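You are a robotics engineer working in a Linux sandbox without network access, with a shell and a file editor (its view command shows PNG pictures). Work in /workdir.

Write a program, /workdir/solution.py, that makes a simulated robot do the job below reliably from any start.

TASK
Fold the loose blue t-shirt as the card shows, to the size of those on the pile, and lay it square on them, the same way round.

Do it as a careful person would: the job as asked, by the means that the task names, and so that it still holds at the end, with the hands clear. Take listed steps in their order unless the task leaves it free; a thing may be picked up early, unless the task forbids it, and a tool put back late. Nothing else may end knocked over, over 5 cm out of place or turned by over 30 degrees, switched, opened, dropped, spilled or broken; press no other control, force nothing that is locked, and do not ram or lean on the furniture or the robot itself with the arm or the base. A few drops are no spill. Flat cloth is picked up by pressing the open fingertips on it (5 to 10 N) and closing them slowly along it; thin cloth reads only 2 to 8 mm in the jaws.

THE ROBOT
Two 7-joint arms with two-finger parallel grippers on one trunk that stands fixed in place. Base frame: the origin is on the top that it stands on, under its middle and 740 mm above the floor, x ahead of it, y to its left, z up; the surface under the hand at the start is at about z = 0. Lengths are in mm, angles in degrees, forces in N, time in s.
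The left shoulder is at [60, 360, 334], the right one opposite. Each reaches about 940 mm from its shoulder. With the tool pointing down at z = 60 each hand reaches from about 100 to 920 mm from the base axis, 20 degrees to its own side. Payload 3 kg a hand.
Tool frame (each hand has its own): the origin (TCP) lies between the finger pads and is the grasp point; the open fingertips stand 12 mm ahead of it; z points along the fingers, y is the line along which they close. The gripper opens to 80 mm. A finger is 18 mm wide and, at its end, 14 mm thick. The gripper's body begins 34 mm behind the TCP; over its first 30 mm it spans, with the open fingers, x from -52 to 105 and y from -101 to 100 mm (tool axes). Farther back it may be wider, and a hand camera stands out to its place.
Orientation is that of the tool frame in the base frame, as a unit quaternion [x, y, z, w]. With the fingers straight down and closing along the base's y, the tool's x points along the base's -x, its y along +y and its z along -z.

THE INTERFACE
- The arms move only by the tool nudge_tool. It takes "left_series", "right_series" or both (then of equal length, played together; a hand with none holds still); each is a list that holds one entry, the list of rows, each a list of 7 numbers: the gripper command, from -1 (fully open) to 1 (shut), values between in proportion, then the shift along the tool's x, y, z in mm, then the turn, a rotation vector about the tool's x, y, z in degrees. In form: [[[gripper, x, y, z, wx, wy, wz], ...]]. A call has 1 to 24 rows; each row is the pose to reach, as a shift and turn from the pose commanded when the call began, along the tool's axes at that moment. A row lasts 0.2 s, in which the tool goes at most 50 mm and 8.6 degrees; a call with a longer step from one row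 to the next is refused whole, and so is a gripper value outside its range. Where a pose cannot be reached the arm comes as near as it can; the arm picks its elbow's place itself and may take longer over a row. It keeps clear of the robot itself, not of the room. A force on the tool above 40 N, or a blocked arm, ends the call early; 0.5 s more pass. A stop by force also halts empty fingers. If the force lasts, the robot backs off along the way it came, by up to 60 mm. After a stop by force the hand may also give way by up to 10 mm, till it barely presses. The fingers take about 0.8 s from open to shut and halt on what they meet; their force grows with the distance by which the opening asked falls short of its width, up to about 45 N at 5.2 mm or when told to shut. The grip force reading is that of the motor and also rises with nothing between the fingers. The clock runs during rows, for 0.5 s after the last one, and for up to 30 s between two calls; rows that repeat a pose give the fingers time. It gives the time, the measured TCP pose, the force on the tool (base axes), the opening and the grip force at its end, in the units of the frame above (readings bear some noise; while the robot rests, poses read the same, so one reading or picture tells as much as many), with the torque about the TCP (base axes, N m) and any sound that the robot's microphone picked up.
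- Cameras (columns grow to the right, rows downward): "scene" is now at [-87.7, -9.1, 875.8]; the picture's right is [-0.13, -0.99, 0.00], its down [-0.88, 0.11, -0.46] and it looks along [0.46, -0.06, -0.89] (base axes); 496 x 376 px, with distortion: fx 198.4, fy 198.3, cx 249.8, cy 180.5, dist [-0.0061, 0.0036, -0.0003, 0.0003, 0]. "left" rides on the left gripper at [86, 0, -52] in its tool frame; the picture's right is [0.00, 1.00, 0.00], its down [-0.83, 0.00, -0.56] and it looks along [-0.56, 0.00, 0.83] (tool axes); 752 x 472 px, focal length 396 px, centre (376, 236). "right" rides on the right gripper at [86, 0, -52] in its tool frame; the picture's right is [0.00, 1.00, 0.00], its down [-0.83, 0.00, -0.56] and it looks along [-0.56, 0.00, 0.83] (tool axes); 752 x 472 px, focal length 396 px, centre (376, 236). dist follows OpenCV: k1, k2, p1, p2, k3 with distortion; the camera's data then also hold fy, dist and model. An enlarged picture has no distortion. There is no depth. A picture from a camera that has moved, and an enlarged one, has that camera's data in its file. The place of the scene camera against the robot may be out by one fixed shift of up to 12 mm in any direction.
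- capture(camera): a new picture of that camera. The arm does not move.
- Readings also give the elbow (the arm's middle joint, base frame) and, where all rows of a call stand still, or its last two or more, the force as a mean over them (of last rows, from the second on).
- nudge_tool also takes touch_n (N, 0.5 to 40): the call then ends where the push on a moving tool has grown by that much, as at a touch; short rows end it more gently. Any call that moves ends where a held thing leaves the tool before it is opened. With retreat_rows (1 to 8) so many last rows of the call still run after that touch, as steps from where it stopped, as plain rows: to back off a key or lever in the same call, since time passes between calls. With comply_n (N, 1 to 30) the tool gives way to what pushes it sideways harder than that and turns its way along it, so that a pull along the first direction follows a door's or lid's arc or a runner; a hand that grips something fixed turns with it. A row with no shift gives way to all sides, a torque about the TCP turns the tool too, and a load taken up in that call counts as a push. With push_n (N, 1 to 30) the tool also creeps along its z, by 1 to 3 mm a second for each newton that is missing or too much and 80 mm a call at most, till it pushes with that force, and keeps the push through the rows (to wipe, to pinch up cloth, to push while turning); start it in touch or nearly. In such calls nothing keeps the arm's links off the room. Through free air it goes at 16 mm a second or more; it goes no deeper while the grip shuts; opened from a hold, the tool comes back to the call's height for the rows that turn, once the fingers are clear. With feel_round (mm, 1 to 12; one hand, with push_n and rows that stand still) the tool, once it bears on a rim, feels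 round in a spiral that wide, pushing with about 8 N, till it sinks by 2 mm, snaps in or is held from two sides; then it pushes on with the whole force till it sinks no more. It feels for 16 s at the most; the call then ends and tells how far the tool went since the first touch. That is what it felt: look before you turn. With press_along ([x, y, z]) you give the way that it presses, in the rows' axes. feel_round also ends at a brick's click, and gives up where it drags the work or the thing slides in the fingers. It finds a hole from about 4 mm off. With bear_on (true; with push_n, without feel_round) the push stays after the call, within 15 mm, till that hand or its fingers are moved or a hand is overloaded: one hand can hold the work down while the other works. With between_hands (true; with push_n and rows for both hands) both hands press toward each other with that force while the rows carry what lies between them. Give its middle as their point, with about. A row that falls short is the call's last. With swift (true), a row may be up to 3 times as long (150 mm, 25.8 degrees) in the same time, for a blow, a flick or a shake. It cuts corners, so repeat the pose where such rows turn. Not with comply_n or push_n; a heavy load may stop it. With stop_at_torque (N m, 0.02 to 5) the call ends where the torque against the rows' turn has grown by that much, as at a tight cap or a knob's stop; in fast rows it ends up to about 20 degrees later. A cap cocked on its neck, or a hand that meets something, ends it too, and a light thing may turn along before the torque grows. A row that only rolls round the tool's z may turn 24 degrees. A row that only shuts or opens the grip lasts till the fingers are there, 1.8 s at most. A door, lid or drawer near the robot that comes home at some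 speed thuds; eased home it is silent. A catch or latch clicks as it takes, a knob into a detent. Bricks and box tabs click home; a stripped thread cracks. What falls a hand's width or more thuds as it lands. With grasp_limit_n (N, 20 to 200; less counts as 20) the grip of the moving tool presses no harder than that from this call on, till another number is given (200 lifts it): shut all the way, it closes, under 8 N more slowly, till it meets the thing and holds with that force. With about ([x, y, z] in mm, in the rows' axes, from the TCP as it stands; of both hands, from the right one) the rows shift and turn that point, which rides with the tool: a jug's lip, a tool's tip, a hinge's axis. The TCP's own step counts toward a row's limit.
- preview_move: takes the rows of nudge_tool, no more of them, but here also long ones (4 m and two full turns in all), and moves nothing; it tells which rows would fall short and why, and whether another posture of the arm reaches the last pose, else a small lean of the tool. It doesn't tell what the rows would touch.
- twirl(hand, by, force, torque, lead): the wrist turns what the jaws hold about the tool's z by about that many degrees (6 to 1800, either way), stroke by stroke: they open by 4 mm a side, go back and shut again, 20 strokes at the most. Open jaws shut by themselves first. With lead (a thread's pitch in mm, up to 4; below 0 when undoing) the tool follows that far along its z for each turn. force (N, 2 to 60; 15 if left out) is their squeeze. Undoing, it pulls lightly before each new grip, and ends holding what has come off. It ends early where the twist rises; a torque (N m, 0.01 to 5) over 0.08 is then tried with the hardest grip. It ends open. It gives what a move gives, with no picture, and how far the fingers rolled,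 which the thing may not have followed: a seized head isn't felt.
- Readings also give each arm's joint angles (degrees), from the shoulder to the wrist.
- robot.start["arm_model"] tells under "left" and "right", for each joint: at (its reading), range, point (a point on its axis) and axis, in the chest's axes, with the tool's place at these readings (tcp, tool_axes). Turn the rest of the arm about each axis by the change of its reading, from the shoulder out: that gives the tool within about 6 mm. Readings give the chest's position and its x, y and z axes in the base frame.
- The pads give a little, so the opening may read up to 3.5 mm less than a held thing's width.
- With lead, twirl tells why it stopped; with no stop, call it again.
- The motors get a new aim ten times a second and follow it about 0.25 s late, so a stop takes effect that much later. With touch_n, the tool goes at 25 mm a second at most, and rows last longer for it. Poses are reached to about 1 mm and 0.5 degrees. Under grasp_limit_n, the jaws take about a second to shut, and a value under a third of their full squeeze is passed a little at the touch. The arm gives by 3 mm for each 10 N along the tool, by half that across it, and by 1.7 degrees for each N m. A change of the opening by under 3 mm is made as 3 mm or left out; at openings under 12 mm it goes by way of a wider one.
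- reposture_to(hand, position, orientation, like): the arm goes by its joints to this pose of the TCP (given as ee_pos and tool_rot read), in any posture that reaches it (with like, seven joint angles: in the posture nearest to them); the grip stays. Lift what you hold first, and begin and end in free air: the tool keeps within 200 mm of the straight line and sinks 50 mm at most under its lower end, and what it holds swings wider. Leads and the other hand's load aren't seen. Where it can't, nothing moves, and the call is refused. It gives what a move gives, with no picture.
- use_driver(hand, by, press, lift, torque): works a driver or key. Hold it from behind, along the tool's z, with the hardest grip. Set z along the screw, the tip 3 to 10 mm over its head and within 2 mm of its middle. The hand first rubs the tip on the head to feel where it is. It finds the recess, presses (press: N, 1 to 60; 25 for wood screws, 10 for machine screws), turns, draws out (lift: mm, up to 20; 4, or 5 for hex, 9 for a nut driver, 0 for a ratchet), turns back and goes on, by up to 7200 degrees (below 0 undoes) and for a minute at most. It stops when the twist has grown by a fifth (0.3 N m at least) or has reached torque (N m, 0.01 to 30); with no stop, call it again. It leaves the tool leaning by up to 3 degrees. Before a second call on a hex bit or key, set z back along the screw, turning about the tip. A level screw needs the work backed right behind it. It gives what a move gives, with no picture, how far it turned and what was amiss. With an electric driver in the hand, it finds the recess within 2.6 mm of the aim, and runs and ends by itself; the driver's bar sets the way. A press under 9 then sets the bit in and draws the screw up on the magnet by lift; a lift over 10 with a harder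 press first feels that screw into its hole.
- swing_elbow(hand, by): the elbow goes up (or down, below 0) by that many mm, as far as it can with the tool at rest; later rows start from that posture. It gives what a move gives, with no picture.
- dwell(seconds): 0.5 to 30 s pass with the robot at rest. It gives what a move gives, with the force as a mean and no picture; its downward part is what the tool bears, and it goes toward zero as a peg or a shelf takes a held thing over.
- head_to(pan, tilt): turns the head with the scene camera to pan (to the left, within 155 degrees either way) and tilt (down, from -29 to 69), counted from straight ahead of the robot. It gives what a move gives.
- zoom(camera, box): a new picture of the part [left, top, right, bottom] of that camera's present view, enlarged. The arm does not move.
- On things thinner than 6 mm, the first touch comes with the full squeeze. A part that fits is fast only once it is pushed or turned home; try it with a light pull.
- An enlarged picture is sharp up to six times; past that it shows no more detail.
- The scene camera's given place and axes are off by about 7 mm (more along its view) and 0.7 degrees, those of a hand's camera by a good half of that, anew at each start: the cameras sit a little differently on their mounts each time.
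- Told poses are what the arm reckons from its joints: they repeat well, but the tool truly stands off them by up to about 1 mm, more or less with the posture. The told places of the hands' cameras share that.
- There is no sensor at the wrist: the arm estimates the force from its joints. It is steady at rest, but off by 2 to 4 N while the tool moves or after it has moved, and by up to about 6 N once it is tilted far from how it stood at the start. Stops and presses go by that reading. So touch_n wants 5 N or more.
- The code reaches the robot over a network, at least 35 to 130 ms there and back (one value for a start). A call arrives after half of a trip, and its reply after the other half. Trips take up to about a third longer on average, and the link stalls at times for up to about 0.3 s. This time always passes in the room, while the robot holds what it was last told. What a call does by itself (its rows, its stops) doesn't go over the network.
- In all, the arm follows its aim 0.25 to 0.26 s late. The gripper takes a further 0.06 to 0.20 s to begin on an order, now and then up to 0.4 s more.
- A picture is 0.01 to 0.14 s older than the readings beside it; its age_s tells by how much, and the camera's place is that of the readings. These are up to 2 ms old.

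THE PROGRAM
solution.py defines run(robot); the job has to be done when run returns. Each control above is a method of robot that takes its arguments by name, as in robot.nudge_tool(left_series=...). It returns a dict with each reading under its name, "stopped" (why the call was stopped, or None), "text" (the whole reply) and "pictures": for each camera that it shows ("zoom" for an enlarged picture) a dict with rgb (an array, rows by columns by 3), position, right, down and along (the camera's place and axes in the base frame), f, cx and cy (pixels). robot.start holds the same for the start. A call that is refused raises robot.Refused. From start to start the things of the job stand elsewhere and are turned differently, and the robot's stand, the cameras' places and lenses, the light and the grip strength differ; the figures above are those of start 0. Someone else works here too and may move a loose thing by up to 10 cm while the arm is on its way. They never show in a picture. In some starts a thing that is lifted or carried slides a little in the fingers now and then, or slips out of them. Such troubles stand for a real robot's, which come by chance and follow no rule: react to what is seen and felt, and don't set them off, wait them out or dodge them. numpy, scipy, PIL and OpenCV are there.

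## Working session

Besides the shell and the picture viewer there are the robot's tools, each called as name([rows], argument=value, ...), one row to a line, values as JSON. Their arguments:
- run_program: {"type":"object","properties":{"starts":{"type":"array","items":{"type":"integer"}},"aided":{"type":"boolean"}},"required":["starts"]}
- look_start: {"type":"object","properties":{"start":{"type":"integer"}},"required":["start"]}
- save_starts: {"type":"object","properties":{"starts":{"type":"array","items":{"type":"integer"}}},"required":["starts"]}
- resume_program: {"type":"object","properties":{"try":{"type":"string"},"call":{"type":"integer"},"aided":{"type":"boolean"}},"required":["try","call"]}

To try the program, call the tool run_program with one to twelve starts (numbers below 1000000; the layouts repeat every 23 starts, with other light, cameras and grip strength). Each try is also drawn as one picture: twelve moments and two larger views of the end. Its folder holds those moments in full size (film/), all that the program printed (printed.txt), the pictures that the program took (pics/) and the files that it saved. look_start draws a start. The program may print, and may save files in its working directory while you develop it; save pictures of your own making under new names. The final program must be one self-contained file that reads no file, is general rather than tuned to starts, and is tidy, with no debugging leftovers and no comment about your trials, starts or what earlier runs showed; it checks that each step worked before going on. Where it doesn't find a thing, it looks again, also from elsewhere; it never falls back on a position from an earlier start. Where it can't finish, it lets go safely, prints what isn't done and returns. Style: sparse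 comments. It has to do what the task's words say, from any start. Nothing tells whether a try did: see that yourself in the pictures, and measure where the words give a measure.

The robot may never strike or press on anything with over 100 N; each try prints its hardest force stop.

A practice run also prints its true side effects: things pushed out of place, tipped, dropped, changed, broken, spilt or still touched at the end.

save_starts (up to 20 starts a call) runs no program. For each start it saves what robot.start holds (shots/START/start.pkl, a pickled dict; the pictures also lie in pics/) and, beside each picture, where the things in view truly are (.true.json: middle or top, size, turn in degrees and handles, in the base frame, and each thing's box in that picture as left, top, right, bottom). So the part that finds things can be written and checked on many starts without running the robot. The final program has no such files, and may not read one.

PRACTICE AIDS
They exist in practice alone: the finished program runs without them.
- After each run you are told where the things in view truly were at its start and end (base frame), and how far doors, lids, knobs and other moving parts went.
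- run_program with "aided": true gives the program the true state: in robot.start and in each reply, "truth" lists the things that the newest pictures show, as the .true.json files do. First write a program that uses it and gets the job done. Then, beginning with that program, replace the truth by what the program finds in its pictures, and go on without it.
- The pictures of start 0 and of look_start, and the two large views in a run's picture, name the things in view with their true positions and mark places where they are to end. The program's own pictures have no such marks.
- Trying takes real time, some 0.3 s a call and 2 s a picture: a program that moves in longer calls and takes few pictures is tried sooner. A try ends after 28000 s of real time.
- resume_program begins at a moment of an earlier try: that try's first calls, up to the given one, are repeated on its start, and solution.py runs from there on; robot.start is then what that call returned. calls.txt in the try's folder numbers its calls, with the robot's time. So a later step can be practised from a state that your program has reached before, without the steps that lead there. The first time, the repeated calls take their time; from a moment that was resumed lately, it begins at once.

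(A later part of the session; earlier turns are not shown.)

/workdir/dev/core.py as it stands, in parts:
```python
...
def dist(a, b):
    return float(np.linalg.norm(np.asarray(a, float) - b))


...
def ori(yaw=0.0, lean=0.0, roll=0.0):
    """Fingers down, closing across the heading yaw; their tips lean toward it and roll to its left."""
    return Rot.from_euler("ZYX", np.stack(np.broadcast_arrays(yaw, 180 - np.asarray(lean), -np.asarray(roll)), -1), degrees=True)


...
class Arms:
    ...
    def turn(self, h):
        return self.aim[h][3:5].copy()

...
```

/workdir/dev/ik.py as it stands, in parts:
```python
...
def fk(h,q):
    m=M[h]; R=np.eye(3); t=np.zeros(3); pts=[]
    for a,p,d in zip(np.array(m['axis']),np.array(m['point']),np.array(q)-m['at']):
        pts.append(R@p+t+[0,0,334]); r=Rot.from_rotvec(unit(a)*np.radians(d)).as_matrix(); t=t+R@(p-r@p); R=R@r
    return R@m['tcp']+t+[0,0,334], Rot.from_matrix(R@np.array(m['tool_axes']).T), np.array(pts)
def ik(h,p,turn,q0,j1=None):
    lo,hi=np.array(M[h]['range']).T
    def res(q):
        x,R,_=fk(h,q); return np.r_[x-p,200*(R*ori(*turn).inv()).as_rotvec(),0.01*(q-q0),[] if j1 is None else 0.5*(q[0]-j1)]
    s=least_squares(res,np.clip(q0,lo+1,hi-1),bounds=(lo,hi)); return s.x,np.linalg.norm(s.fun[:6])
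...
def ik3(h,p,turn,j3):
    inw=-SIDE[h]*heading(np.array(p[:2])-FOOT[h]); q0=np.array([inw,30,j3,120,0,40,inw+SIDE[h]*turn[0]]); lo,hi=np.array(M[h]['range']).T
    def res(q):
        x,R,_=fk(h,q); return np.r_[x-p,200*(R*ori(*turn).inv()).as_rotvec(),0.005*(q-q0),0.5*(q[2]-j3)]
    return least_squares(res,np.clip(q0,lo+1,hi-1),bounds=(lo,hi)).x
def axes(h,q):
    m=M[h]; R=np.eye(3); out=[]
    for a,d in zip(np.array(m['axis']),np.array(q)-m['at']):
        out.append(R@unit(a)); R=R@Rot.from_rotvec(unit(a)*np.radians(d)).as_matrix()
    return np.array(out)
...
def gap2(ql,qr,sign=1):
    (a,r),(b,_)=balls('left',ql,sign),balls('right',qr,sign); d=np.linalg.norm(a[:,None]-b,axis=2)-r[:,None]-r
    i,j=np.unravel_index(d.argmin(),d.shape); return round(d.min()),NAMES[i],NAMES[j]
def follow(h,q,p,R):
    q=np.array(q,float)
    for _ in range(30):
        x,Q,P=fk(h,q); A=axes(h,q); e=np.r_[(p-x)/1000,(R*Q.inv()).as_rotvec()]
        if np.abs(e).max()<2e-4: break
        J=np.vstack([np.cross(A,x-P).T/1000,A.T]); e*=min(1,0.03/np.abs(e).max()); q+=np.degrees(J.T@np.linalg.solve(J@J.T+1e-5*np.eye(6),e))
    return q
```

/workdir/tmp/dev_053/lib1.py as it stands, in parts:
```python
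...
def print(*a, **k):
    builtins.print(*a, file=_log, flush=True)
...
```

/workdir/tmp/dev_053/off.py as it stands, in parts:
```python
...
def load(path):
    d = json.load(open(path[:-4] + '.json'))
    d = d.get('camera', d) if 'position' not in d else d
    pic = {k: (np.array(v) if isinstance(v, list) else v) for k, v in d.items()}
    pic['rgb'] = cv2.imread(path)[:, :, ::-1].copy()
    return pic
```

```bash
cd /workdir; cat dev/sum.sh dev/tr.sh; for s in 46 49 52 53 55 57 58 60 61 62 64 68; do echo "== $s"; awk '/edges/{c++} c>=2' runs/054_start$s/log.txt | grep -E "take|pinch|span|SHORT|TROUBLE|REFUSED|STOP|PACK|tight" | awk '/^TOW|^pile/{exit} {print}' | cut -c1-230 | head -14; done
```

```text
#!/bin/bash
# usage: sum.sh NNN [pattern]
for d in $(ls -d /workdir/runs/$1_start* | sort -V); do echo "== $(basename $d)"; grep -E "${2:-STATE|TROUBLE|STOP|CRASH|Error|FLAT|GAVE|tight|reposture}" $d/log.txt | cut -c1-${3:-150}; done
#!/bin/bash
# usage: tr.sh run t0 t1
awk -v a=$2 -v b=$3 '$1>=a && $1<=b' /workdir/runs/$1/trace.txt | sed -E 's/ w[0-9]+ n/ n/; s/ g[0-9.]+ F\[[^],]*,[^],]*, / F[/g; s/, /,/g; s/\.[0-9],/,/g; s/\.[0-9]\]/]/g; s/-0([],])/0\1/g; s/ e\[0,0,0,0,0,0\]//g; s/\{\} //' | cut -c1-220
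== 46
  take left [184.4, 97.2] [-135.5, 30.0] 9.75
  take right [176.7, -88.6] [134.5, 30.0] 8.88
  take left [181.5, 92.1] [-135.5, 30.0] 10.14
  take right [174.0, -87.5] [134.5, 30.0] 8.41
  pinch 200.6 {'left': ([182.0, 91.3, 18.8], 2.2, 4.5), 'right': ([175.0, -87.0, 19.1], 2.8, 3.6)}
  span 179.76 57.82 [92.0, -87.6] [33.6, 27.7] 481.91 [[604.1, 88.3], [608.4, -91.4]]
206.0 SHORT left [226.0, 90.7, 53.7, -122.9, 20.8, -0.1] aim [604.1, 88.3, 32.0, -37.5, 18.0, 0.0] [-12.0, 21.4, 69.8, 164.5, 70.6, -0.9, -138.5] arm can: row 3 (row 3: the arm would meet the other arm; short by 18.0 mm and 5.0 de
206.0 SHORT right [234.5, -88.4, 65.7, 117.5, 18.2, 0.2] aim [608.4, -91.4, 32.0, 36.5, 24.0, 0.0] [-13.5, 34.8, 71.6, 150.8, 117.1, -18.2, -184.8] 
206.0 TROUBLE a move fell short
208.5 SHORT left [250.2, 104.9, 200.9, -122.3, 20.7, 0.1] aim [300.0, 130.0, 380.0, -122.9, 20.8, 0.0] [-0.4, -43.1, 50.9, 167.3, 64.7, 61.2, -122.6] 
208.5 SHORT right [245.7, -95.3, 162.1, 117.6, 17.9, -0.2] aim [300.0, -130.0, 380.0, 117.5, 18.2, 0.0] [-35.5, 36.1, 93.6, 146.0, 140.3, -33.1, -208.6]  3 (row 3: joint 6, 7 at its end (1 is at the shoulder); short by 43.0 mm and
PACK [214.6, 478.0] 0.93
  take left [199.8, 109.6] [-136.4, 30.0] 12.15
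  take right [183.0, -88.1] [133.6, 30.0] 10.01
== 49
  take left [172.1, 86.9] [-134.9, 30.0] 8.4
  take right [186.4, -99.0] [135.1, 30.0] 9.55
  take left [172.0, 85.0] [-134.9, 30.0] 8.85
  take right [181.6, -91.8] [135.1, 30.0] 9.9
  pinch 189.6 {'left': ([172.5, 84.2, 18.9], 2.2, 5.0), 'right': ([182.5, -91.3, 18.9], 2.6, 6.2)}
  span 177.05 55.19 [86.1, -90.7] [29.5, 38.8] 493.39 [[614.5, 85.6], [605.4, -91.2]]
193.2 SHORT left [291.3, 85.1, 80.1, -104.5, 17.9, 0.1] aim [614.5, 85.6, 32.0, -36.9, 30.0, 0.0] [149.8, 93.1, -80.5, 161.6, 116.2, 97.7, -115.4]  can: row 5 (row 5: the arm would meet the robot's body; short by 12.0 mm and 3.0 d
193.2 SHORT right [306.7, -91.6, 82.7, 101.5, 18.0, 0.3] aim [605.4, -91.2, 32.0, 37.1, 18.0, 0.0] [118.2, 12.7, -64.3, 158.2, 83.2, 24.6, -125.5] 
193.2 TROUBLE a move fell short
196.2 SHORT left [291.1, 85.8, 129.4, -104.0, 17.9, 0.1] aim [300.0, 130.0, 380.0, -104.5, 17.9, 0.0] [150.1, 98.7, -89.8, 162.9, 109.4, 105.7, -113.1]  can: row 2 (row 2: the arm would meet the robot's body; short by 42.0 mm and 
196.2 SHORT right [305.9, -98.0, 173.7, 101.6, 18.0, -0.3] aim [306.7, -130.0, 380.0, 101.5, 18.0, 0.0] [76.5, -21.4, -37.1, 169.1, 8.7, 19.4, -69.1] 
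196.9 SHORT left [291.2, 86.1, 129.4, -104.0, 17.9, 0.1] aim [392.0, 70.0, 620.0, 0.0, -27.0, 0.0] [150.1, 98.6, -89.8, 162.9, 109.4, 105.7, -113.2]  can: row 1 (row 1: the arm would meet the robot's body; short by 36.0 mm and 8.0
196.9 SHORT right [309.8, -121.4, 192.1, 94.3, 16.5, -0.5] aim [360.0, -420.0, 430.0, 0.0, 0.0, 0.0] [64.4, -27.2, -28.8, 171.4, 2.0, 23.3, -58.7] 
PACK [216.2, 382.5] 0.96
== 52
  take left [207.7, 76.7] [-134.6, 30.0] 12.46
  take right [212.9, -95.3] [135.4, 30.0] 12.46
  take left [210.0, 78.3] [-134.6, 30.0] 12.46
  take right [219.4, -88.7] [135.4, 30.0] 12.46
  pinch 211.8 {'left': ([210.3, 77.1, 18.6], 2.0, 3.3), 'right': ([220.2, -88.0, 18.8], 2.6, 5.0)}
  span 167.26 45.38 [86.0, -81.1] [23.9, 32.2] 483.35 [[653.5, 81.4], [646.4, -85.7]]
215.3 SHORT left [236.8, 77.7, 38.7, -127.2, 24.8, -0.1] aim [653.5, 81.4, 32.0, -36.6, 18.0, 0.0] [139.3, 51.2, -73.2, 159.4, 105.6, 68.9, -149.9] arm can: row 2 (row 2: the arm would meet the other arm; short by 18.0 mm and 5.0 
215.3 SHORT right [259.4, -87.6, 49.4, 124.4, 22.2, -0.3] aim [646.4, -85.7, 32.0, 37.4, 18.0, 0.0] [-12.8, 22.0, 63.1, 162.7, 55.5, 2.4, -132.3] 
215.3 TROUBLE a move fell short
PACK [217.9, 477.3] 0.91
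  take left [223.3, 87.2] [-135.4, 30.0] 12.46
  take right [222.0, -94.7] [134.6, 30.0] 12.46
  take left [227.2, 85.3] [-135.4, 30.0] 12.46
  take right [232.2, -84.6] [134.6, 30.0] 12.46
== 53
  take left [208.1, 85.2] [-135.3, 30.0] 12.46
  take right [210.2, -86.8] [134.7, 30.0] 12.46
  take left [205.8, 83.4] [-135.3, 30.0] 12.46
  take right [209.4, -83.6] [134.7, 30.0] 12.46
  pinch 334.0 {'left': ([206.5, 82.3, 18.8], 2.4, 3.6), 'right': ([210.5, -83.3, 18.9], 2.8, 3.9)}
  span 167.08 45.13 [85.0, -82.0] [26.3, 30.8] 489.2 [[650.4, 81.1], [645.1, -85.9]]
337.3 SHORT left [220.5, 83.0, 28.9, -131.4, 27.3, 0.1] aim [650.4, 81.1, 32.0, -37.3, 18.0, 0.0] [138.1, 50.8, -70.9, 160.3, 107.2, 71.2, -155.5] m can: row 1 (row 1: the arm would meet the robot's body; short by 8.0 mm and 2.0 d
337.3 SHORT right [229.8, -83.4, 33.5, 129.3, 26.3, -0.1] aim [645.1, -85.9, 32.0, 36.7, 18.0, 0.0] [-14.8, 31.5, 64.2, 163.6, 53.1, -2.5, -137.5] 
337.3 TROUBLE a move fell short
PACK [213.4, 485.4] 0.93
  take left [216.7, 93.3] [-135.6, 30.0] 12.46
  take right [215.0, -88.6] [134.4, 30.0] 12.46
  take left [217.3, 88.7] [-135.6, 30.0] 12.46
  take right [216.3, -83.4] [134.4, 30.0] 12.46
== 55
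  take left [171.7, 77.9] [-133.3, 30.0] 9.33
  take right [195.2, -111.5] [136.7, 30.0] 10.51
  take left [173.0, 74.8] [-133.3, 30.0] 10.46
  take right [191.0, -101.3] [136.7, 30.0] 11.59
  pinch 197.3 {'left': ([173.8, 74.4, 18.9], 2.4, 4.6), 'right': ([191.4, -101.2, 18.0], 1.8, 3.1)}
  span 177.06 55.3 [87.1, -89.4] [31.7, 44.6] 488.11 [[605.5, 87.3], [597.7, -89.6]]
201.5 SHORT left [304.0, 78.6, 83.5, -99.1, 18.0, -0.1] aim [605.5, 87.3, 32.0, -35.3, 24.0, 0.0] [149.1, 98.6, -80.3, 160.6, 119.2, 101.1, -108.3]  can: row 6 (row 6: the arm would meet the robot's body; short by 32.0 mm and 8.0 
201.5 SHORT right [343.1, -97.1, 91.4, 94.9, 18.3, -0.0] aim [597.7, -89.6, 32.0, 38.7, 18.0, 0.0] [70.6, 6.0, -22.6, 156.6, 72.6, 16.3, -116.8] 
201.5 TROUBLE a move fell short
202.5 SHORT left [303.7, 78.9, 87.4, -99.1, 18.0, -0.1] aim [304.0, 78.6, 133.5, -99.1, 18.0, 0.0] [149.2, 98.6, -81.0, 160.7, 118.5, 101.3, -108.3]  can: row 2 (row 2: the arm would meet the robot's body; short by 21.0 mm and 0.0
202.5 SHORT right [342.7, -97.4, 115.9, 94.9, 17.8, 0.2] aim [343.1, -97.1, 141.4, 94.9, 18.3, 0.0] [70.6, -0.3, -24.3, 159.8, 57.3, 15.7, -103.5] 
203.2 SHORT left [303.7, 78.5, 87.4, -99.1, 18.0, -0.1] aim [303.7, 130.0, 380.0, -99.1, 18.0, 0.0] [149.2, 98.6, -81.1, 160.7, 118.5, 101.3, -108.3]  can: row 1 (row 1: the arm would meet the robot's body; short by 23.0 mm and 0.
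203.2 SHORT right [342.9, -97.1, 116.3, 94.9, 17.8, 0.1] aim [342.7, -130.0, 380.0, 94.9, 17.8, 0.0] [70.6, -0.4, -24.2, 159.8, 57.4, 15.8, -103.6] 
204.5 SHORT left [303.8, 78.8, 87.3, -99.1, 18.0, -0.1] aim [388.0, 70.0, 620.0, 0.0, -27.0, 0.0] [149.2, 98.5, -81.0, 160.7, 118.5, 101.3, -108.3]  can: row 1 (row 1: the arm would meet the robot's body; short by 39.0 mm and 8.0 
== 57
  take left [170.8, 94.0] [-125.3, 30.0] -1.04
  take right [215.8, -85.0] [144.7, 30.0] 12.46
  take left [182.5, 91.4] [-125.3, 30.0] 2.64
  take right [235.0, -86.5] [144.7, 30.0] 12.46
  pinch 199.9 {'left': ([183.5, 90.7, 18.7], 3.1, 3.2), 'right': ([235.8, -85.4, 19.3], 3.5, 4.0)}
  span 185.5 64.09 [92.0, -92.3] [23.3, 44.9] 485.4 [[622.8, 167.1], [632.8, -18.2]]
  tight left [244.2, 102.0, 65.0] [-108.3, 18.0] 1.71
209.3 SHORT left [591.6, 167.4, 159.0, -27.2, 18.8, 0.1] aim [464.0, 167.1, 380.0, -27.3, 18.0, 0.0] [3.8, 32.3, 21.1, 98.9, 163.5, -32.7, -174.6]  3 (row 3: joint 5, 6 at its end (1 is at the shoulder); short by 20.0 mm and 1.0 d
209.3 SHORT right [590.5, -45.5, 177.0, 46.6, 18.1, 0.4] aim [464.0, -130.0, 380.0, 46.7, 18.0, 0.0] [59.2, 20.9, -27.9, 123.4, 35.4, 24.0, -43.1] 
213.7 SHORT left [579.9, 168.3, 176.1, -27.3, 19.4, 0.3] aim [464.0, 167.4, 380.0, -27.2, 18.8, 0.0] [3.0, 28.7, 22.2, 102.0, 163.7, -32.7, -173.9]  2 (row 2: joint 5, 6 at its end (1 is at the shoulder); short by 22.0 mm and 1.0 
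216.1 SHORT left [567.2, 167.8, 195.5, -27.3, 20.0, -0.0] aim [464.0, 168.3, 380.0, -27.3, 19.4, 0.0] [1.0, 25.0, 24.4, 105.0, 164.8, -32.8, -174.2]  2 (row 2: joint 5, 6 at its end (1 is at the shoulder); short by 24.0 mm and 1.0
218.5 SHORT left [555.2, 168.4, 211.6, -27.3, 20.8, 0.1] aim [464.0, 167.8, 380.0, -27.3, 20.0, 0.0] [-1.8, 21.6, 27.8, 108.1, 164.5, -32.5, -173.2]  2 (row 2: joint 5, 6 at its end (1 is at the shoulder); short by 22.0 mm and 1.0
PACK [255.8, 214.0] 0.6
  take right [510.2, -63.6] [-35.5, 0.0] 48.31
== 58
  take left [170.8, 90.8] [-134.8, 30.0] 7.0
  take right [176.3, -77.1] [135.2, 30.0] 12.2
  take left [174.0, 83.7] [-134.8, 30.0] 9.66
  take right [176.3, -75.0] [135.2, 30.0] 12.46
  pinch 204.6 {'left': ([174.6, 83.5, 19.0], 2.2, 4.1), 'right': ([177.5, -74.4, 18.7], 2.4, 3.4)}
  span 158.72 36.74 [81.1, -77.6] [29.8, 31.6] 488.43 [[610.9, 84.9], [609.5, -73.8]]
206.9 SHORT left [229.3, 84.3, 60.3, -119.8, 19.1, -0.0] aim [610.9, 84.9, 32.0, -36.8, 30.0, 0.0] [-16.7, -99.0, 106.3, 166.7, 124.3, 105.5, -120.9]  arm can: row 3 (row 3: the arm would meet the other arm; short by 9.0 mm and 2.
206.9 SHORT right [237.3, -74.6, 65.4, 118.4, 18.1, -0.2] aim [609.5, -73.8, 32.0, 37.2, 24.0, 0.0] [52.6, 6.6, 11.0, 161.0, 82.5, 13.4, -136.0] 
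206.9 TROUBLE a move fell short
PACK [210.0, 478.0] 0.93
  take left [185.4, 90.5] [-134.2, 30.0] 10.59
  take right [184.7, -83.7] [135.8, 30.0] 12.46
  take left [186.5, 83.5] [-134.2, 30.0] 12.46
  take right [181.2, -85.1] [135.8, 30.0] 11.98
== 60
  take left [199.5, 99.6] [-131.3, 30.0] 10.2
  take right [213.7, -72.5] [138.7, 30.0] 12.46
  take left [202.4, 99.3] [-131.3, 30.0] 11.11
  take right [212.7, -65.1] [138.7, 30.0] 12.46
  pinch 206.7 {'left': ([203.8, 98.9, 18.7], 3.6, 3.9), 'right': ([213.7, -64.1, 18.9], 2.6, 4.9)}
  span 164.73 42.74 [81.3, -83.4] [30.2, 29.8] 482.31 [[631.4, 127.3], [642.6, -37.0]]
PACK [219.6, 239.6] 0.93
  take right [468.4, -41.9] [-41.3, 0.0] 51.56
  take right [471.2, -46.3] [-41.3, 0.0] 52.71
  pinch 246.6 {'right': ([472.7, -44.4, 20.6], 7.7, 9.3)}
  pinch 272.3 {'right': ([283.5, -489.4, 82.2], 2.0, 4.4)}
  pinch 291.4 {'right': ([109.2, -684.0, 82.8], 5.3, 7.0)}
== 61
  take left [183.5, 63.7] [-132.9, 30.0] 12.46
  take right [197.1, -116.4] [137.1, 30.0] 10.38
  take left [179.3, 66.0] [-132.9, 30.0] 12.46
  take right [205.5, -115.8] [137.1, 30.0] 12.46
  pinch 200.4 {'left': ([180.5, 65.6, 18.9], 2.5, 3.1), 'right': ([205.7, -115.5, 18.6], 3.4, 3.8)}
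  span 183.62 62.11 [91.0, -91.6] [20.5, 39.9] 485.84 [[629.0, 82.5], [616.2, -100.7]]
202.8 STOP stopped in row 2 (left hand): the arm was blocked (arm near the other arm); the commanded pose is now the measured one
202.8 SHORT left [182.5, 65.9, 21.5, -131.9, 29.5, 0.3] aim [629.0, 82.5, 32.0, -34.9, 30.0, 0.0] [-3.5, 38.6, 61.4, 152.8, 106.5, -4.2, -188.4] 
202.8 SHORT right [209.3, -115.8, 20.6, 135.9, 29.3, -0.0] aim [616.2, -100.7, 32.0, 39.1, 30.0, 0.0] [41.1, 14.5, 12.2, 161.6, 89.2, 26.1, -171.4] 
202.8 TROUBLE a move fell short
205.5 SHORT left [194.0, 72.6, 138.3, -131.7, 29.4, 0.2] aim [300.0, 130.0, 380.0, -131.9, 29.5, 0.0] [-30.8, 53.9, 91.7, 150.1, 127.0, -32.8, -208.7]  2 (row 2: joint 6, 7 at its end (1 is at the shoulder); short by 12.0 mm and 0
205.5 SHORT right [221.6, -118.8, 148.2, 135.9, 29.3, -0.0] aim [300.0, -130.0, 380.0, 135.9, 29.3, 0.0] [36.8, -20.2, 10.6, 171.8, 54.5, 41.9, -135.3] 
207.8 SHORT right [245.8, -165.1, 193.1, 114.8, 24.7, 0.2] aim [360.0, -420.0, 430.0, 0.0, 0.0, 0.0] [-31.8, -98.5, 71.4, 173.8, 89.8, 119.0, -134.7] w 3 (row 3: joint 2, 4 at its end (1 is at the shoulder); short by 8.0 mm and 3.
PACK [213.0, 486.5] 0.94
== 62
  take left [197.2, 84.9] [-135.0, 30.0] 12.46
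  take right [208.3, -104.9] [135.0, 30.0] 12.46
  take left [199.7, 84.4] [-135.0, 30.0] 12.46
  take right [203.7, -91.5] [135.0, 30.0] 12.46
  pinch 203.0 {'left': ([200.2, 84.2, 18.9], 2.1, 5.5), 'right': ([204.9, -90.7, 18.5], 2.4, 5.4)}
  span 176.01 54.05 [90.0, -86.0] [34.0, 38.0] 490.3 [[629.9, 84.6], [626.0, -91.3]]
209.7 SHORT left [599.9, 84.6, 52.8, -41.5, 18.3, 0.1] aim [629.9, 84.6, 32.0, -37.0, 18.0, 0.0] [21.2, 33.8, 6.9, 124.8, 13.7, 4.0, -28.8] m can: row 15 (row 15: the arm would meet the other arm; short by 37.0 mm and 5.0 degrees)
209.7 TROUBLE a move fell short
PACK [223.0, 247.2] 0.95
  take right [455.0, -110.6] [-39.6, 0.0] 60.0
  take right [460.8, -115.6] [-39.6, 0.0] 60.0
  pinch 241.8 {'right': ([463.3, -114.1, 21.1], 5.4, 11.0)}
  pinch 270.9 {'right': ([14.1, -671.9, 84.2], 6.6, 5.0)}
== 64
  take left [178.2, 67.9] [-133.3, 30.0] 12.46
  take right [196.5, -114.3] [136.7, 30.0] 10.32
  take left [180.7, 63.5] [-133.3, 30.0] 12.46
  take right [209.0, -117.5] [136.7, 30.0] 12.46
  pinch 201.1 {'left': ([181.3, 63.2, 19.1], 2.9, 4.2), 'right': ([209.8, -117.3, 18.8], 3.1, 4.0)}
  span 183.19 61.88 [91.1, -90.7] [22.1, 45.1] 488.57 [[623.0, 76.4], [605.4, -106.0]]
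PACK [218.7, 236.1] 0.93
  take right [442.2, -105.3] [-43.8, 0.0] 54.98
  take right [440.1, -111.4] [-43.8, 0.0] 55.96
  pinch 241.3 {'right': ([442.5, -109.8, 19.9], 5.5, 8.7)}
  pinch 268.4 {'right': ([-26.4, -681.9, 81.6], 5.7, 10.0)}
  pinch 289.6 {'right': ([186.1, -521.6, 80.3], 0.0, 1.1)}
== 68
  take left [207.6, 86.4] [-136.4, 30.0] 12.46
  take right [207.5, -82.1] [133.6, 30.0] 12.46
  take left [205.4, 82.4] [-136.4, 30.0] 12.46
  take right [210.0, -68.1] [133.6, 30.0] 12.46
  pinch 215.4 {'left': ([206.5, 81.9, 19.0], 2.8, 4.2), 'right': ([210.6, -67.7, 19.2], 3.4, 5.7)}
  span 150.63 28.79 [78.4, -72.0] [26.5, 34.8] 488.5 [[648.8, 71.5], [636.8, -78.7]]
PACK [216.0, 244.0] 0.92
  take right [458.9, -90.3] [-45.0, 0.0] 51.87
  take right [456.4, -95.6] [-45.0, 0.0] 52.59
  pinch 258.1 {'right': ([458.0, -94.4, 19.9], 7.5, 10.6)}
  pinch 289.4 {'right': ([334.8, -545.2, 80.8], 4.0, 6.3)}
```

```bash
cd /workdir; dev/tr.sh 054_start49 176 194; echo; dev/tr.sh 054_start68 203 226; echo; dev/tr.sh 054_start64 190 210;  python - <<'E'
import pickle
M=pickle.load(open('/workdir/shots/0/start.pkl','rb'))['arm_model']
print(M['left']['range']); print(M['right']['range'])
E
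grep -rl preview dev/*.py
```

```text
180.3 n22 l [221,86,104] q[124,-32,-92,172,-11,14,-92] w39.6 F[1] | r [236,-98,104] q[120,-37,-97,170,-28,18,-83] w40.0 F[0]
182.7 repost left [221,86,104] q[103,-8,-51,167,61,27,-140] None
185.3 repost right [236,-99,104] q[109,-11,-62,167,52,26,-137] None
186.8 n2 l [172,85,40] q[111,14,-45,164,99,37,-164] w39.6 F[1] | r [181,-92,38] e[0,0,-1,0,0,0] q[118,17,-54,164,98,42,-164] w40.0 F[0]
188.2 n3 {'touch_n': 16} l [171,85,18] e[0,0,1,0,0,0] q[109,20,-42,161,104,42,-168] w39.6 F[5] | r [181,-91,18] e[0,0,1,0,0,0] q[115,24,-50,162,103,46,-167] w40.0 F[7]
189.6 n2 l [172,84,18] e[0,-1,1,0,0,0] q[109,20,-42,161,104,42,-168] w2.2 F[5] | r [182,-91,18] e[1,1,1,0,0,0] q[115,24,-50,162,103,46,-168] w2.6 F[6]
193.2 n15 l [291,85,80] e[-323,-1,48,-68,-12,0] q[150,93,-80,162,116,98,-115] w2.2 F[0] | r [306,-91,82] e[-299,0,51,64,0,0] q[118,13,-64,158,83,25,-126] w2.6 F[1]

204.9 n22 l [257,85,105] e[0,0,1,0,0,0] q[72,-2,-25,162,59,35,-143] w40.0 F[0] | r [257,-83,104] q[87,-2,-40,162,61,33,-142] w39.9 F[1]
206.7 repost left [257,84,105] q[49,-2,-1,161,60,35,-144] None
208.9 repost right [257,-83,104] q[43,-2,5,162,63,34,-143] None
212.0 n2 l [205,81,40] e[0,-1,0,0,0,0] q[-10,25,63,163,68,9,-153] w40.0 F[1] | r [209,-68,39] q[44,12,14,158,87,26,-160] w39.9 F[1]
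213.9 n3 {'touch_n': 16} l [205,82,18] e[0,0,1,0,0,0] q[-11,35,61,162,59,0,-151] w39.9 F[4] | r [209,-68,18] e[0,0,1,0,0,0] q[44,18,14,156,92,25,-166] w39.8 F[4]
215.4 n2 l [206,81,19] e[1,-1,1,0,0,0] q[-11,35,61,162,59,-1,-151] w2.8 F[4] | r [210,-67,19] e[1,0,1,0,0,0] q[44,18,14,156,92,25,-167] w3.4 F[5]
221.4 n15 l [650,72,32] e[1,1,1,0,0,0] q[0,46,22,110,-41,12,14] w2.6 F[0] | r [637,-80,32] e[0,-2,1,0,0,0] q[43,42,-13,112,50,12,-50] w3.3 F[1]
223.1 n3 l [649,72,77] e[1,1,0,0,0,0] q[-3,40,27,113,-38,16,12] w25.6 F[-1] | r [636,-80,76] e[-1,-2,0,1,0,0] q[46,36,-18,116,46,15,-45] w26.3 F[1]

192.1 n22 l [227,69,104] e[0,1,0,0,0,0] q[130,-30,-92,170,2,12,-97] w39.5 F[0] | r [246,-112,104] q[115,-23,-80,170,20,21,-119] w40.0 F[0]
194.4 repost left [228,69,104] q[99,-4,-45,164,65,30,-140] None
196.8 repost right [246,-112,104] q[68,-5,-24,166,58,34,-145] None
198.1 n2 l [181,63,39] q[103,14,-37,160,98,36,-161] w39.5 F[0] | r [208,-117,39] q[72,10,-19,164,86,33,-167] w40.0 F[1]
199.5 n3 {'touch_n': 16} l [181,63,19] e[1,0,1,0,0,0] q[102,20,-35,158,102,39,-165] w39.5 F[4] | r [209,-118,18] e[0,-1,1,0,0,-1] q[71,15,-18,162,92,34,-173] w40.0 F[5]
201.1 n2 l [181,63,19] e[1,0,1,0,0,0] q[102,20,-35,158,103,39,-165] w2.9 F[4] | r [209,-117,18] e[1,0,1,0,0,0] q[72,15,-18,161,92,34,-172] w3.1 F[4]
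207.6 n15 l [623,76,32] q[86,66,-58,114,115,40,-79] w2.6 F[0] | r [605,-106,32] e[1,0,0,0,0,0] q[24,36,4,124,27,3,-39] w3.1 F[0]
209.2 n3 l [623,76,77] q[88,60,-61,117,109,39,-77] w25.7 F[-1] | r [605,-106,76] q[26,30,1,126,26,8,-36] w26.3 F[-1]
[[-164.0, 164.0], [-99.0, 99.0], [-164.0, 164.0], [6.0, 174.0], [-164.0, 164.0], [-33.0, 179.0], [-209.0, 119.0]]
[[-164.0, 164.0], [-99.0, 99.0], [-164.0, 164.0], [6.0, 174.0], [-164.0, 164.0], [-33.0, 179.0], [-209.0, 119.0]]
dev/e30.py
dev/e5.py
```

```bash
cd /workdir; cat dev/off.py; cat dev/e30.py; cat > tmp/t37.py <<'E'
exec(open('/workdir/dev/ik.py').read())
np.set_printoptions(linewidth=200,suppress=True)
def show(p,turn,j3s=(-40,-10,10,30,50)):
    print(p,turn)
    for j3 in j3s:
        ql=ik3('left',np.array(p,float),turn,j3); t=(-turn[0],turn[1],-turn[2]); qr=ik3('right',np.array(p,float)*[1,-1,1],t,j3)
        x,R,P=fk('left',ql)
        print('  ',ql.round().astype(int),'err',round(dist(x,p)),'elbow',P[3].round(),'wrist',P[4].round(),gap2(ql,qr,-1),gap2(ql,qr,1))
show((175,85,19),(-135,30,0)); show((225,85,104),(-135,30,0)); show((237,85,65),(-118,18,0)); show((237,85,65),(-112,22,-20)); show((237,85,65),(-118,15,-25))
show((175,85,19),(-135,15,0));show((175,85,19),(-120,10,0));show((175,85,19),(-110,0,0));show((175,85,19),(-100,-10,0))
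E
python tmp/t37.py
```

```text
import json, sys, glob
exec(open("/workdir/dev/core.py").read()); exec(open("/workdir/dev/fit.py").read()); exec(open("/workdir/dev/room.py").read())
def load(path):
    d = json.load(open(path[:-4] + '.json'))
    d = d.get('camera', d) if 'position' not in d else d
    pic = {k: (np.array(v) if isinstance(v, list) else v) for k, v in d.items()}
    pic['rgb'] = cv2.imread(path)[:, :, ::-1].copy()
    return pic
def run(robot):
    j = Hands(robot); a = j.arms; j.room = Room(740, Frame((500, -420), 0))
    j.go({h: (at(a.pos(h), 430),) for h in HANDS})
    j.go({"left": ([260, 150, 240], (-135, 24, 0)), "right": ([260, -150, 240], (135, 24, 0))})
    log(a.now["left_joint angles"], [(q["range"]) for q in robot.start["arm_model"]["left"]["joints"]] if "joints" in robot.start["arm_model"]["left"] else robot.start["arm_model"]["left"])
    for x, y in ((150, 0), (180, 0), (210, 0), (210, 60), (400, 0)):
        for span in (140, 160, 180):
            s = f"x{x} y{y} span{span}: "
            for yaw in (135, 120):
                for lean in (6, 12, 18, 24, 30):
                    P = {h: (p, ori(sg * yaw, lean)) for (h, p), sg in zip(pair(x, y, 17, span).items(), (-1, 1))}
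                    t = robot.preview_move(**{h + "_series": [[a.row(h, P[h][0] + [0, 0, 90], P[h][1], 0), a.row(h, *P[h], 0)]] for h in HANDS})["text"]
                    s += ("x" if "short" in t else "o") + f"{j.room.margin('left', *P['left'])[0]:.0f}/{apart(P):.0f} "
                    if "short" in t and lean in (6, 30) and yaw == 135 and span == 140: log("   ", t[:200])
                s += " | "
            log(s)
(175, 85, 19) (-135, 30, 0)
   [ 106   20  -40  161  103   41 -168] err 0 elbow [ 66. 186. 610.] wrist [182. 119. 241.] (48, 'endA', 'endB') (48, 'endA', 'endB')
   [  74   15  -10  160  100   31 -170] err 0 elbow [119. 209. 618.] wrist [184. 116. 242.] (48, 'endA', 'endB') (48, 'endA', 'endB')
   [  52   15   10  160   99   26 -171] err 0 elbow [147. 223. 617.] wrist [186. 114. 242.] (48, 'endA', 'endB') (48, 'endA', 'endB')
   [  31   18   30  160   98   20 -173] err 0 elbow [179. 240. 613.] wrist [187. 112. 242.] (48, 'endA', 'endB') (48, 'endA', 'endB')
   [   9   25   50  159   97   11 -176] err 0 elbow [228. 269. 599.] wrist [190. 109. 242.] (48, 'endA', 'endB') (48, 'endA', 'endB')
(225, 85, 104) (-135, 30, 0)
   [  92   -6  -40  166   63   30 -141] err 0 elbow [112. 327. 655.] wrist [217. 155. 318.] (48, 'endA', 'endB') (48, 'endA', 'endB')
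   [  63   -4  -10  165   66   32 -143] err 0 elbow [ 99. 316. 655.] wrist [218. 152. 318.] (48, 'endA', 'endB') (48, 'endA', 'endB')
   [  43   -4   10  165   67   33 -144] err 0 elbow [ 92. 310. 655.] wrist [218. 151. 319.] (48, 'endA', 'endB') (48, 'endA', 'endB')
   [  23   -5   30  165   68   35 -145] err 0 elbow [ 85. 304. 655.] wrist [218. 150. 319.] (48, 'endA', 'endB') (48, 'endA', 'endB')
   [   4   -6   50  165   70   37 -146] err 0 elbow [ 74. 296. 654.] wrist [219. 149. 320.] (48, 'endA', 'endB') (48, 'endA', 'endB')
(237, 85, 65) (-118, 18, 0)
   [ 104    8  -40  162   87   19 -138] err 0 elbow [ 87. 246. 639.] wrist [186. 114. 282.] (57, 'head', 'w2') (57, 'w2', 'head')
   [  73    6  -10  162   85   16 -138] err 0 elbow [107. 256. 640.] wrist [186. 115. 282.] (58, 'head', 'w2') (58, 'w2', 'head')
   [  53    6   10  162   83   14 -137] err 0 elbow [117. 261. 640.] wrist [185. 115. 282.] (59, 'head', 'w2') (59, 'w2', 'head')
   [  32    7   30  162   82   12 -136] err 0 elbow [129. 268. 640.] wrist [185. 116. 282.] (61, 'head', 'w2') (61, 'w2', 'head')
   [  12    9   50  163   79    8 -135] err 0 elbow [146. 278. 638.] wrist [184. 119. 281.] (65, 'head', 'w2') (65, 'w2', 'head')
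(237, 85, 65) (-112, 22, -20)
   [  91   10  -40  157   60   41 -120] err 0 elbow [110. 240. 633.] wrist [252. 124. 286.] (63, 'endA', 'endB') (63, 'endA', 'endB')
   [  60    8  -10  158   55   37 -117] err 0 elbow [133. 260. 636.] wrist [252. 129. 285.] (63, 'endA', 'endB') (63, 'endA', 'endB')
   [  40    8   10  158   52   35 -115] err 0 elbow [145. 270. 636.] wrist [251. 132. 284.] (63, 'endA', 'endB') (63, 'endA', 'endB')
   [  19    9   30  159   48   33 -112] err 0 elbow [158. 283. 636.] wrist [251. 136. 284.] (63, 'endA', 'endB') (63, 'endA', 'endB')
   [  -2   11   50  160   42   29 -108] err 0 elbow [177. 302. 633.] wrist [252. 143. 282.] (63, 'endA', 'endB') (63, 'endA', 'endB')
(237, 85, 65) (-118, 15, -25)
   [  92   13  -40  153   45   46 -110] err 0 elbow [108. 226. 628.] wrist [261. 104. 288.] (30, 'head', 'w2') (30, 'w2', 'head')
   [  61   10  -10  154   37   42 -105] err 0 elbow [137. 251. 632.] wrist [263. 112. 287.] (32, 'endA', 'endB') (32, 'endA', 'endB')
   [  40    9   10  155   33   40 -101] err 0 elbow [152. 264. 632.] wrist [265. 117. 286.] (32, 'endA', 'endB') (32, 'endA', 'endB')
   [ 19  11  30 155  27  38 -97] err 0 elbow [169. 280. 631.] wrist [267. 123. 285.] (32, 'endA', 'endB') (32, 'endA', 'endB')
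   [ -4  15  50 156  17  36 -90] err 0 elbow [195. 306. 626.] wrist [271. 133. 282.] (32, 'endA', 'endB') (32, 'endA', 'endB')
(175, 85, 19) (-135, 15, 0)
   [ 118   21  -40  160  101   26 -155] err 0 elbow [ 28. 184. 608.] wrist [132.  94. 240.] (17, 'head', 'w2') (17, 'w2', 'head')
   [  85   16  -10  159  100   16 -159] err 0 elbow [ 88. 196. 615.] wrist [134.  89. 240.] (10, 'head', 'w2') (10, 'w2', 'head')
   [  64   16   10  159  100   11 -161] err 0 elbow [120. 204. 615.] wrist [136.  86. 240.] (6, 'head', 'w2') (6, 'w2', 'head')
   [  43   19   30  158  101    4 -165] err 0 elbow [157. 215. 610.] wrist [139.  81. 241.] (0, 'head', 'w2') (0, 'w2', 'head')
   [  10   27   50  170   26  -12 -104] err 0 elbow [235. 265. 593.] wrist [138. 168. 225.] (27, 'endA', 'endB') (27, 'endA', 'endB')
(175, 85, 19) (-120, 10, 0)
   [ 123   22  -40  160  106   21 -139] err 0 elbow [  9. 181. 602.] wrist [110.  88. 234.] (3, 'head', 'w2') (3, 'w2', 'head')
   [  90   18  -10  158  107   10 -146] err 0 elbow [ 76. 187. 611.] wrist [115.  78. 236.] (-9, 'head', 'w2') (-9, 'w2', 'head')
   [  68   18   10  156  110    4 -153] err 0 elbow [113. 192. 609.] wrist [120.  69. 236.] (-18, 'head', 'w2') (-18, 'w2', 'head')
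   [ 31  21  30 172   6 -15 -67] err 0 elbow [194. 232. 603.] wrist [139. 186. 217.] (53, 'endA', 'endB') (53, 'endA', 'endB')
   [ 19  27  50 169  45 -17 -99] err 0 elbow [219. 238. 592.] wrist [111. 148. 225.] (53, 'endA', 'endB') (53, 'endA', 'endB')
(175, 85, 19) (-110, 0, 0)
   [ 128   25  -40  160   87   16 -107] err 0 elbow [-14. 178. 595.] wrist [ 87.  90. 226.] (-1, 'head', 'w2') (-1, 'w2', 'head')
   [  95   18  -10  161   77    3 -102] err 0 elbow [ 60. 183. 608.] wrist [ 88.  98. 226.] (15, 'head', 'w2') (15, 'w2', 'head')
   [ 40  18  10 161 -77   3  16] err 0 elbow [186. 236. 608.] wrist [227. 156. 226.] (57, 'endA', 'endB') (57, 'endA', 'endB')
   [ 18  21  30 160 -84  11  20] err 0 elbow [220. 265. 602.] wrist [232. 152. 226.] (57, 'endA', 'endB') (57, 'endA', 'endB')
   [ -5  30  50 160 -91  23  22] err 0 elbow [269. 315. 581.] wrist [233. 151. 226.] (57, 'endA', 'endB') (57, 'endA', 'endB')
(175, 85, 19) (-100, -10, 0)
   [125  23 -40 162  50  16 -63] err 0 elbow [ -1. 182. 601.] wrist [ 98. 101. 230.] (-4, 'l6', 'l6') (-4, 'l6', 'l6')
   [ 77  14 -10 165 -18  10 -15] err 0 elbow [111. 211. 620.] wrist [161. 136. 238.] (-4, 'l6', 'l6') (-4, 'l6', 'l6')
   [ 50  15  10 163 -42  13   2] err 0 elbow [152. 228. 618.] wrist [187. 134. 238.] (-4, 'l6', 'l6') (-4, 'l6', 'l6')
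   [ 26  18  30 161 -57  19  12] err 0 elbow [191. 249. 612.] wrist [202. 130. 238.] (-4, 'l6', 'l6') (-4, 'l6', 'l6')
   [  3  27  50 159 -71  29  21] err 0 elbow [245. 287. 593.] wrist [214. 124. 237.] (-4, 'l6', 'l6') (-4, 'l6', 'l6')
```

```bash
cd /workdir; cat > tmp/t38.py <<'E'
exec(open('/workdir/dev/ik.py').read())
np.set_printoptions(linewidth=200,suppress=True)
def manifold(h,p,turn,q,step=12,n=120):
    R=ori(*turn); out=[]; prev=None
    for sgn in (1,-1):
        qq=follow(h,q,p,R); prev=None; part=[]
        for i in range(n):
            x,Q,P=fk(h,qq); A=axes(h,qq); J=np.vstack([np.cross(A,x-P).T/1000,A.T]); v=np.linalg.svd(J)[2][-1]
            if prev is None: v=v*np.sign(v[2])*sgn
            elif v@prev<0: v=-v
            prev=v
            for k in range(3): qq=follow(h,qq+v*step/3,p,R)
            lo,hi=np.array(M[h]['range']).T
            if (qq<lo).any() or (qq>hi).any(): break
            part.append(qq.copy())
        out=part[::-1]+out if sgn<0 else part
    return out
if __name__=='__main__':
  for p,turn in (((175,85,19),(-135,30,0)),((210,80,19),(-135,30,0)),((175,85,19),(-125,28,0))):
    print(p,turn); p=np.array(p,float)
    for q in manifold('left',p,turn,ik3('left',p,turn,10),18):
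        x,R,P=fk('left',q); print('  ',q.round().astype(int),'elbow',P[3].round(),'wrist',P[4].round())
E
python tmp/t38.py
```

```text
(175, 85, 19) (-135, 30, 0)
   [ 159   84  -67  167  129  103 -143] elbow [-210.  177.  337.] wrist [168. 153. 233.]
   [ 154   73  -69  165  122   93 -149] elbow [-186.  156.  401.] wrist [170. 144. 236.]
   [ 149   61  -70  164  117   83 -154] elbow [-150.  145.  462.] wrist [172. 137. 238.]
   [ 143   49  -68  163  112   72 -158] elbow [-103.  144.  516.] wrist [175. 132. 239.]
   [ 136   39  -65  163  109   62 -161] elbow [-51. 151. 559.] wrist [177. 127. 240.]
   [ 127   30  -58  162  106   53 -164] elbow [ -1. 163. 587.] wrist [179. 123. 241.]
   [ 116   23  -49  161  104   45 -166] elbow [ 40. 176. 603.] wrist [181. 121. 241.]
   [ 104   19  -38  161  102   40 -168] elbow [ 71. 188. 611.] wrist [182. 119. 241.]
   [  91   17  -26  161  102   36 -169] elbow [ 94. 198. 615.] wrist [183. 117. 241.]
   [  78   15  -14  161  101   33 -170] elbow [113. 206. 617.] wrist [184. 116. 242.]
   [  65   15   -2  160  100   29 -171] elbow [130. 215. 618.] wrist [185. 115. 242.]
   [  40   16   22  160   99   23 -172] elbow [166. 232. 615.] wrist [187. 113. 242.]
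   [  27   19   34  160   98   19 -173] elbow [187. 244. 612.] wrist [188. 112. 242.]
   [  15   22   45  159   97   14 -175] elbow [213. 260. 604.] wrist [189. 110. 242.]
   [   3   28   55  159   96    7 -177] elbow [247. 281. 590.] wrist [191. 107. 242.]
   [  -5   37   62  158   97   -2 -182] elbow [286. 309. 564.] wrist [196. 102. 242.]
   [  -9   42   64  156  102   -7 -190] elbow [306. 322. 546.] wrist [206.  95. 242.]
   [  -9   44   63  152  113   -9 -203] elbow [314. 324. 536.] wrist [222.  85. 239.]
(210, 80, 19) (-135, 30, 0)
   [ 155   98  -67  164  133  115 -140] elbow [-190.  163.  260.] wrist [202. 152. 232.]
   [ 151   87  -69  162  125  106 -146] elbow [-179.  138.  322.] wrist [204. 143. 235.]
   [ 146   76  -71  161  118   96 -152] elbow [-157.  121.  386.] wrist [206. 135. 237.]
   [ 141   64  -70  160  113   86 -156] elbow [-123.  115.  449.] wrist [209. 129. 238.]
   [ 136   52  -68  159  108   75 -159] elbow [-80. 118. 504.] wrist [211. 125. 239.]
   [ 129   41  -64  159  104   64 -162] elbow [-31. 131. 548.] wrist [213. 121. 240.]
   [ 120   32  -58  158  101   55 -164] elbow [ 17. 148. 579.] wrist [214. 118. 241.]
   [ 110   25  -49  158   98   47 -166] elbow [ 57. 166. 597.] wrist [216. 116. 241.]
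   [  98   21  -38  158   96   41 -166] elbow [ 87. 181. 606.] wrist [216. 115. 241.]
   [  85   18  -26  158   94   37 -167] elbow [111. 194. 611.] wrist [217. 115. 241.]
   [  72   17  -14  157   93   33 -167] elbow [130. 206. 613.] wrist [217. 114. 241.]
   [  60   16   -2  157   92   30 -167] elbow [147. 216. 614.] wrist [217. 114. 241.]
   [  34   18   22  157   89   23 -167] elbow [182. 239. 612.] wrist [217. 114. 241.]
   [  22   20   34  158   87   19 -167] elbow [202. 254. 608.] wrist [217. 114. 241.]
   [  10   23   45  158   83   14 -166] elbow [227. 273. 601.] wrist [216. 116. 241.]
   [  -1   28   54  158   78    7 -163] elbow [254. 297. 589.] wrist [214. 120. 240.]
   [  -8   33   60  160   68    2 -157] elbow [277. 320. 575.] wrist [209. 129. 239.]
   [ -12   36   61  162   55   -1 -147] elbow [289. 337. 566.] wrist [204. 142. 235.]
   [ -15   37   61  164   42   -3 -136] elbow [295. 348. 561.] wrist [201. 158. 230.]
   [ -16   38   59  166   28   -4 -125] elbow [298. 356. 558.] wrist [201. 173. 224.]
   [ -17   38   56  167   13   -4 -114] elbow [300. 362. 555.] wrist [204. 188. 216.]
   [ -17   38   52  167   -1   -4 -104] elbow [302. 366. 553.] wrist [210. 201. 209.]
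   [-17  38  48 167 -15  -4 -93] elbow [305. 370. 550.] wrist [218. 212. 201.]
   [-17  38  45 166 -29  -4 -83] elbow [308. 375. 545.] wrist [228. 222. 193.]
   [-17  39  42 164 -43  -3 -72] elbow [313. 381. 540.] wrist [241. 229. 185.]
   [-19  41  41 162 -56  -1 -61] elbow [318. 391. 531.] wrist [255. 234. 177.]
   [-22  44  42 160 -69   2 -51] elbow [325. 410. 518.] wrist [269. 235. 171.]
   [-29  50  46 158 -79   9 -44] elbow [331. 445. 495.] wrist [278. 235. 167.]
   [-38  57  50 158 -86  18 -42] elbow [332. 491. 459.] wrist [282. 235. 165.]
   [-46  67  54 157 -92  29 -41] elbow [323. 537. 413.] wrist [283. 235. 165.]
   [-54  77  56 158 -96  41 -42] elbow [303. 576. 359.] wrist [281. 235. 166.]
   [ -61   88   56  158 -100   53  -44] elbow [274. 605. 300.] wrist [279. 235. 167.]
   [ -68   98   55  159 -104   64  -46] elbow [236. 619. 241.] wrist [275. 235. 168.]
(175, 85, 19) (-125, 28, 0)
   [ 159   71  -68  168  128   87 -138] elbow [-201.  178.  409.] wrist [150. 151. 233.]
   [ 153   59  -69  166  123   77 -144] elbow [-162.  163.  469.] wrist [152. 142. 235.]
   [ 147   48  -68  165  119   67 -150] elbow [-114.  157.  522.] wrist [156. 135. 237.]
   [ 140   37  -64  164  116   57 -154] elbow [-59. 161. 564.] wrist [159. 129. 239.]
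   [ 130   29  -58  163  114   48 -159] elbow [ -8. 170. 591.] wrist [163. 124. 240.]
   [ 119   22  -48  162  113   41 -162] elbow [ 33. 181. 606.] wrist [166. 120. 241.]
   [ 106   19  -38  162  112   36 -164] elbow [ 63. 190. 613.] wrist [168. 117. 242.]
   [  93   16  -26  161  112   32 -167] elbow [ 87. 198. 616.] wrist [171. 114. 242.]
   [  80   15  -14  161  112   29 -168] elbow [106. 206. 618.] wrist [173. 112. 242.]
   [  67   15   -2  160  112   26 -170] elbow [124. 213. 618.] wrist [175. 110. 242.]
   [  42   16   22  159  113   20 -175] elbow [161. 229. 616.] wrist [180. 106. 243.]
   [  29   19   33  159  114   16 -178] elbow [183. 239. 611.] wrist [183. 103. 243.]
   [  17   22   44  157  116   12 -183] elbow [211. 253. 603.] wrist [190.  98. 243.]
   [   8   27   51  156  121    6 -192] elbow [241. 270. 590.] wrist [201.  92. 242.]
   [   3   32   54  153  128    2 -203] elbow [266. 284. 576.] wrist [218.  86. 240.]
```

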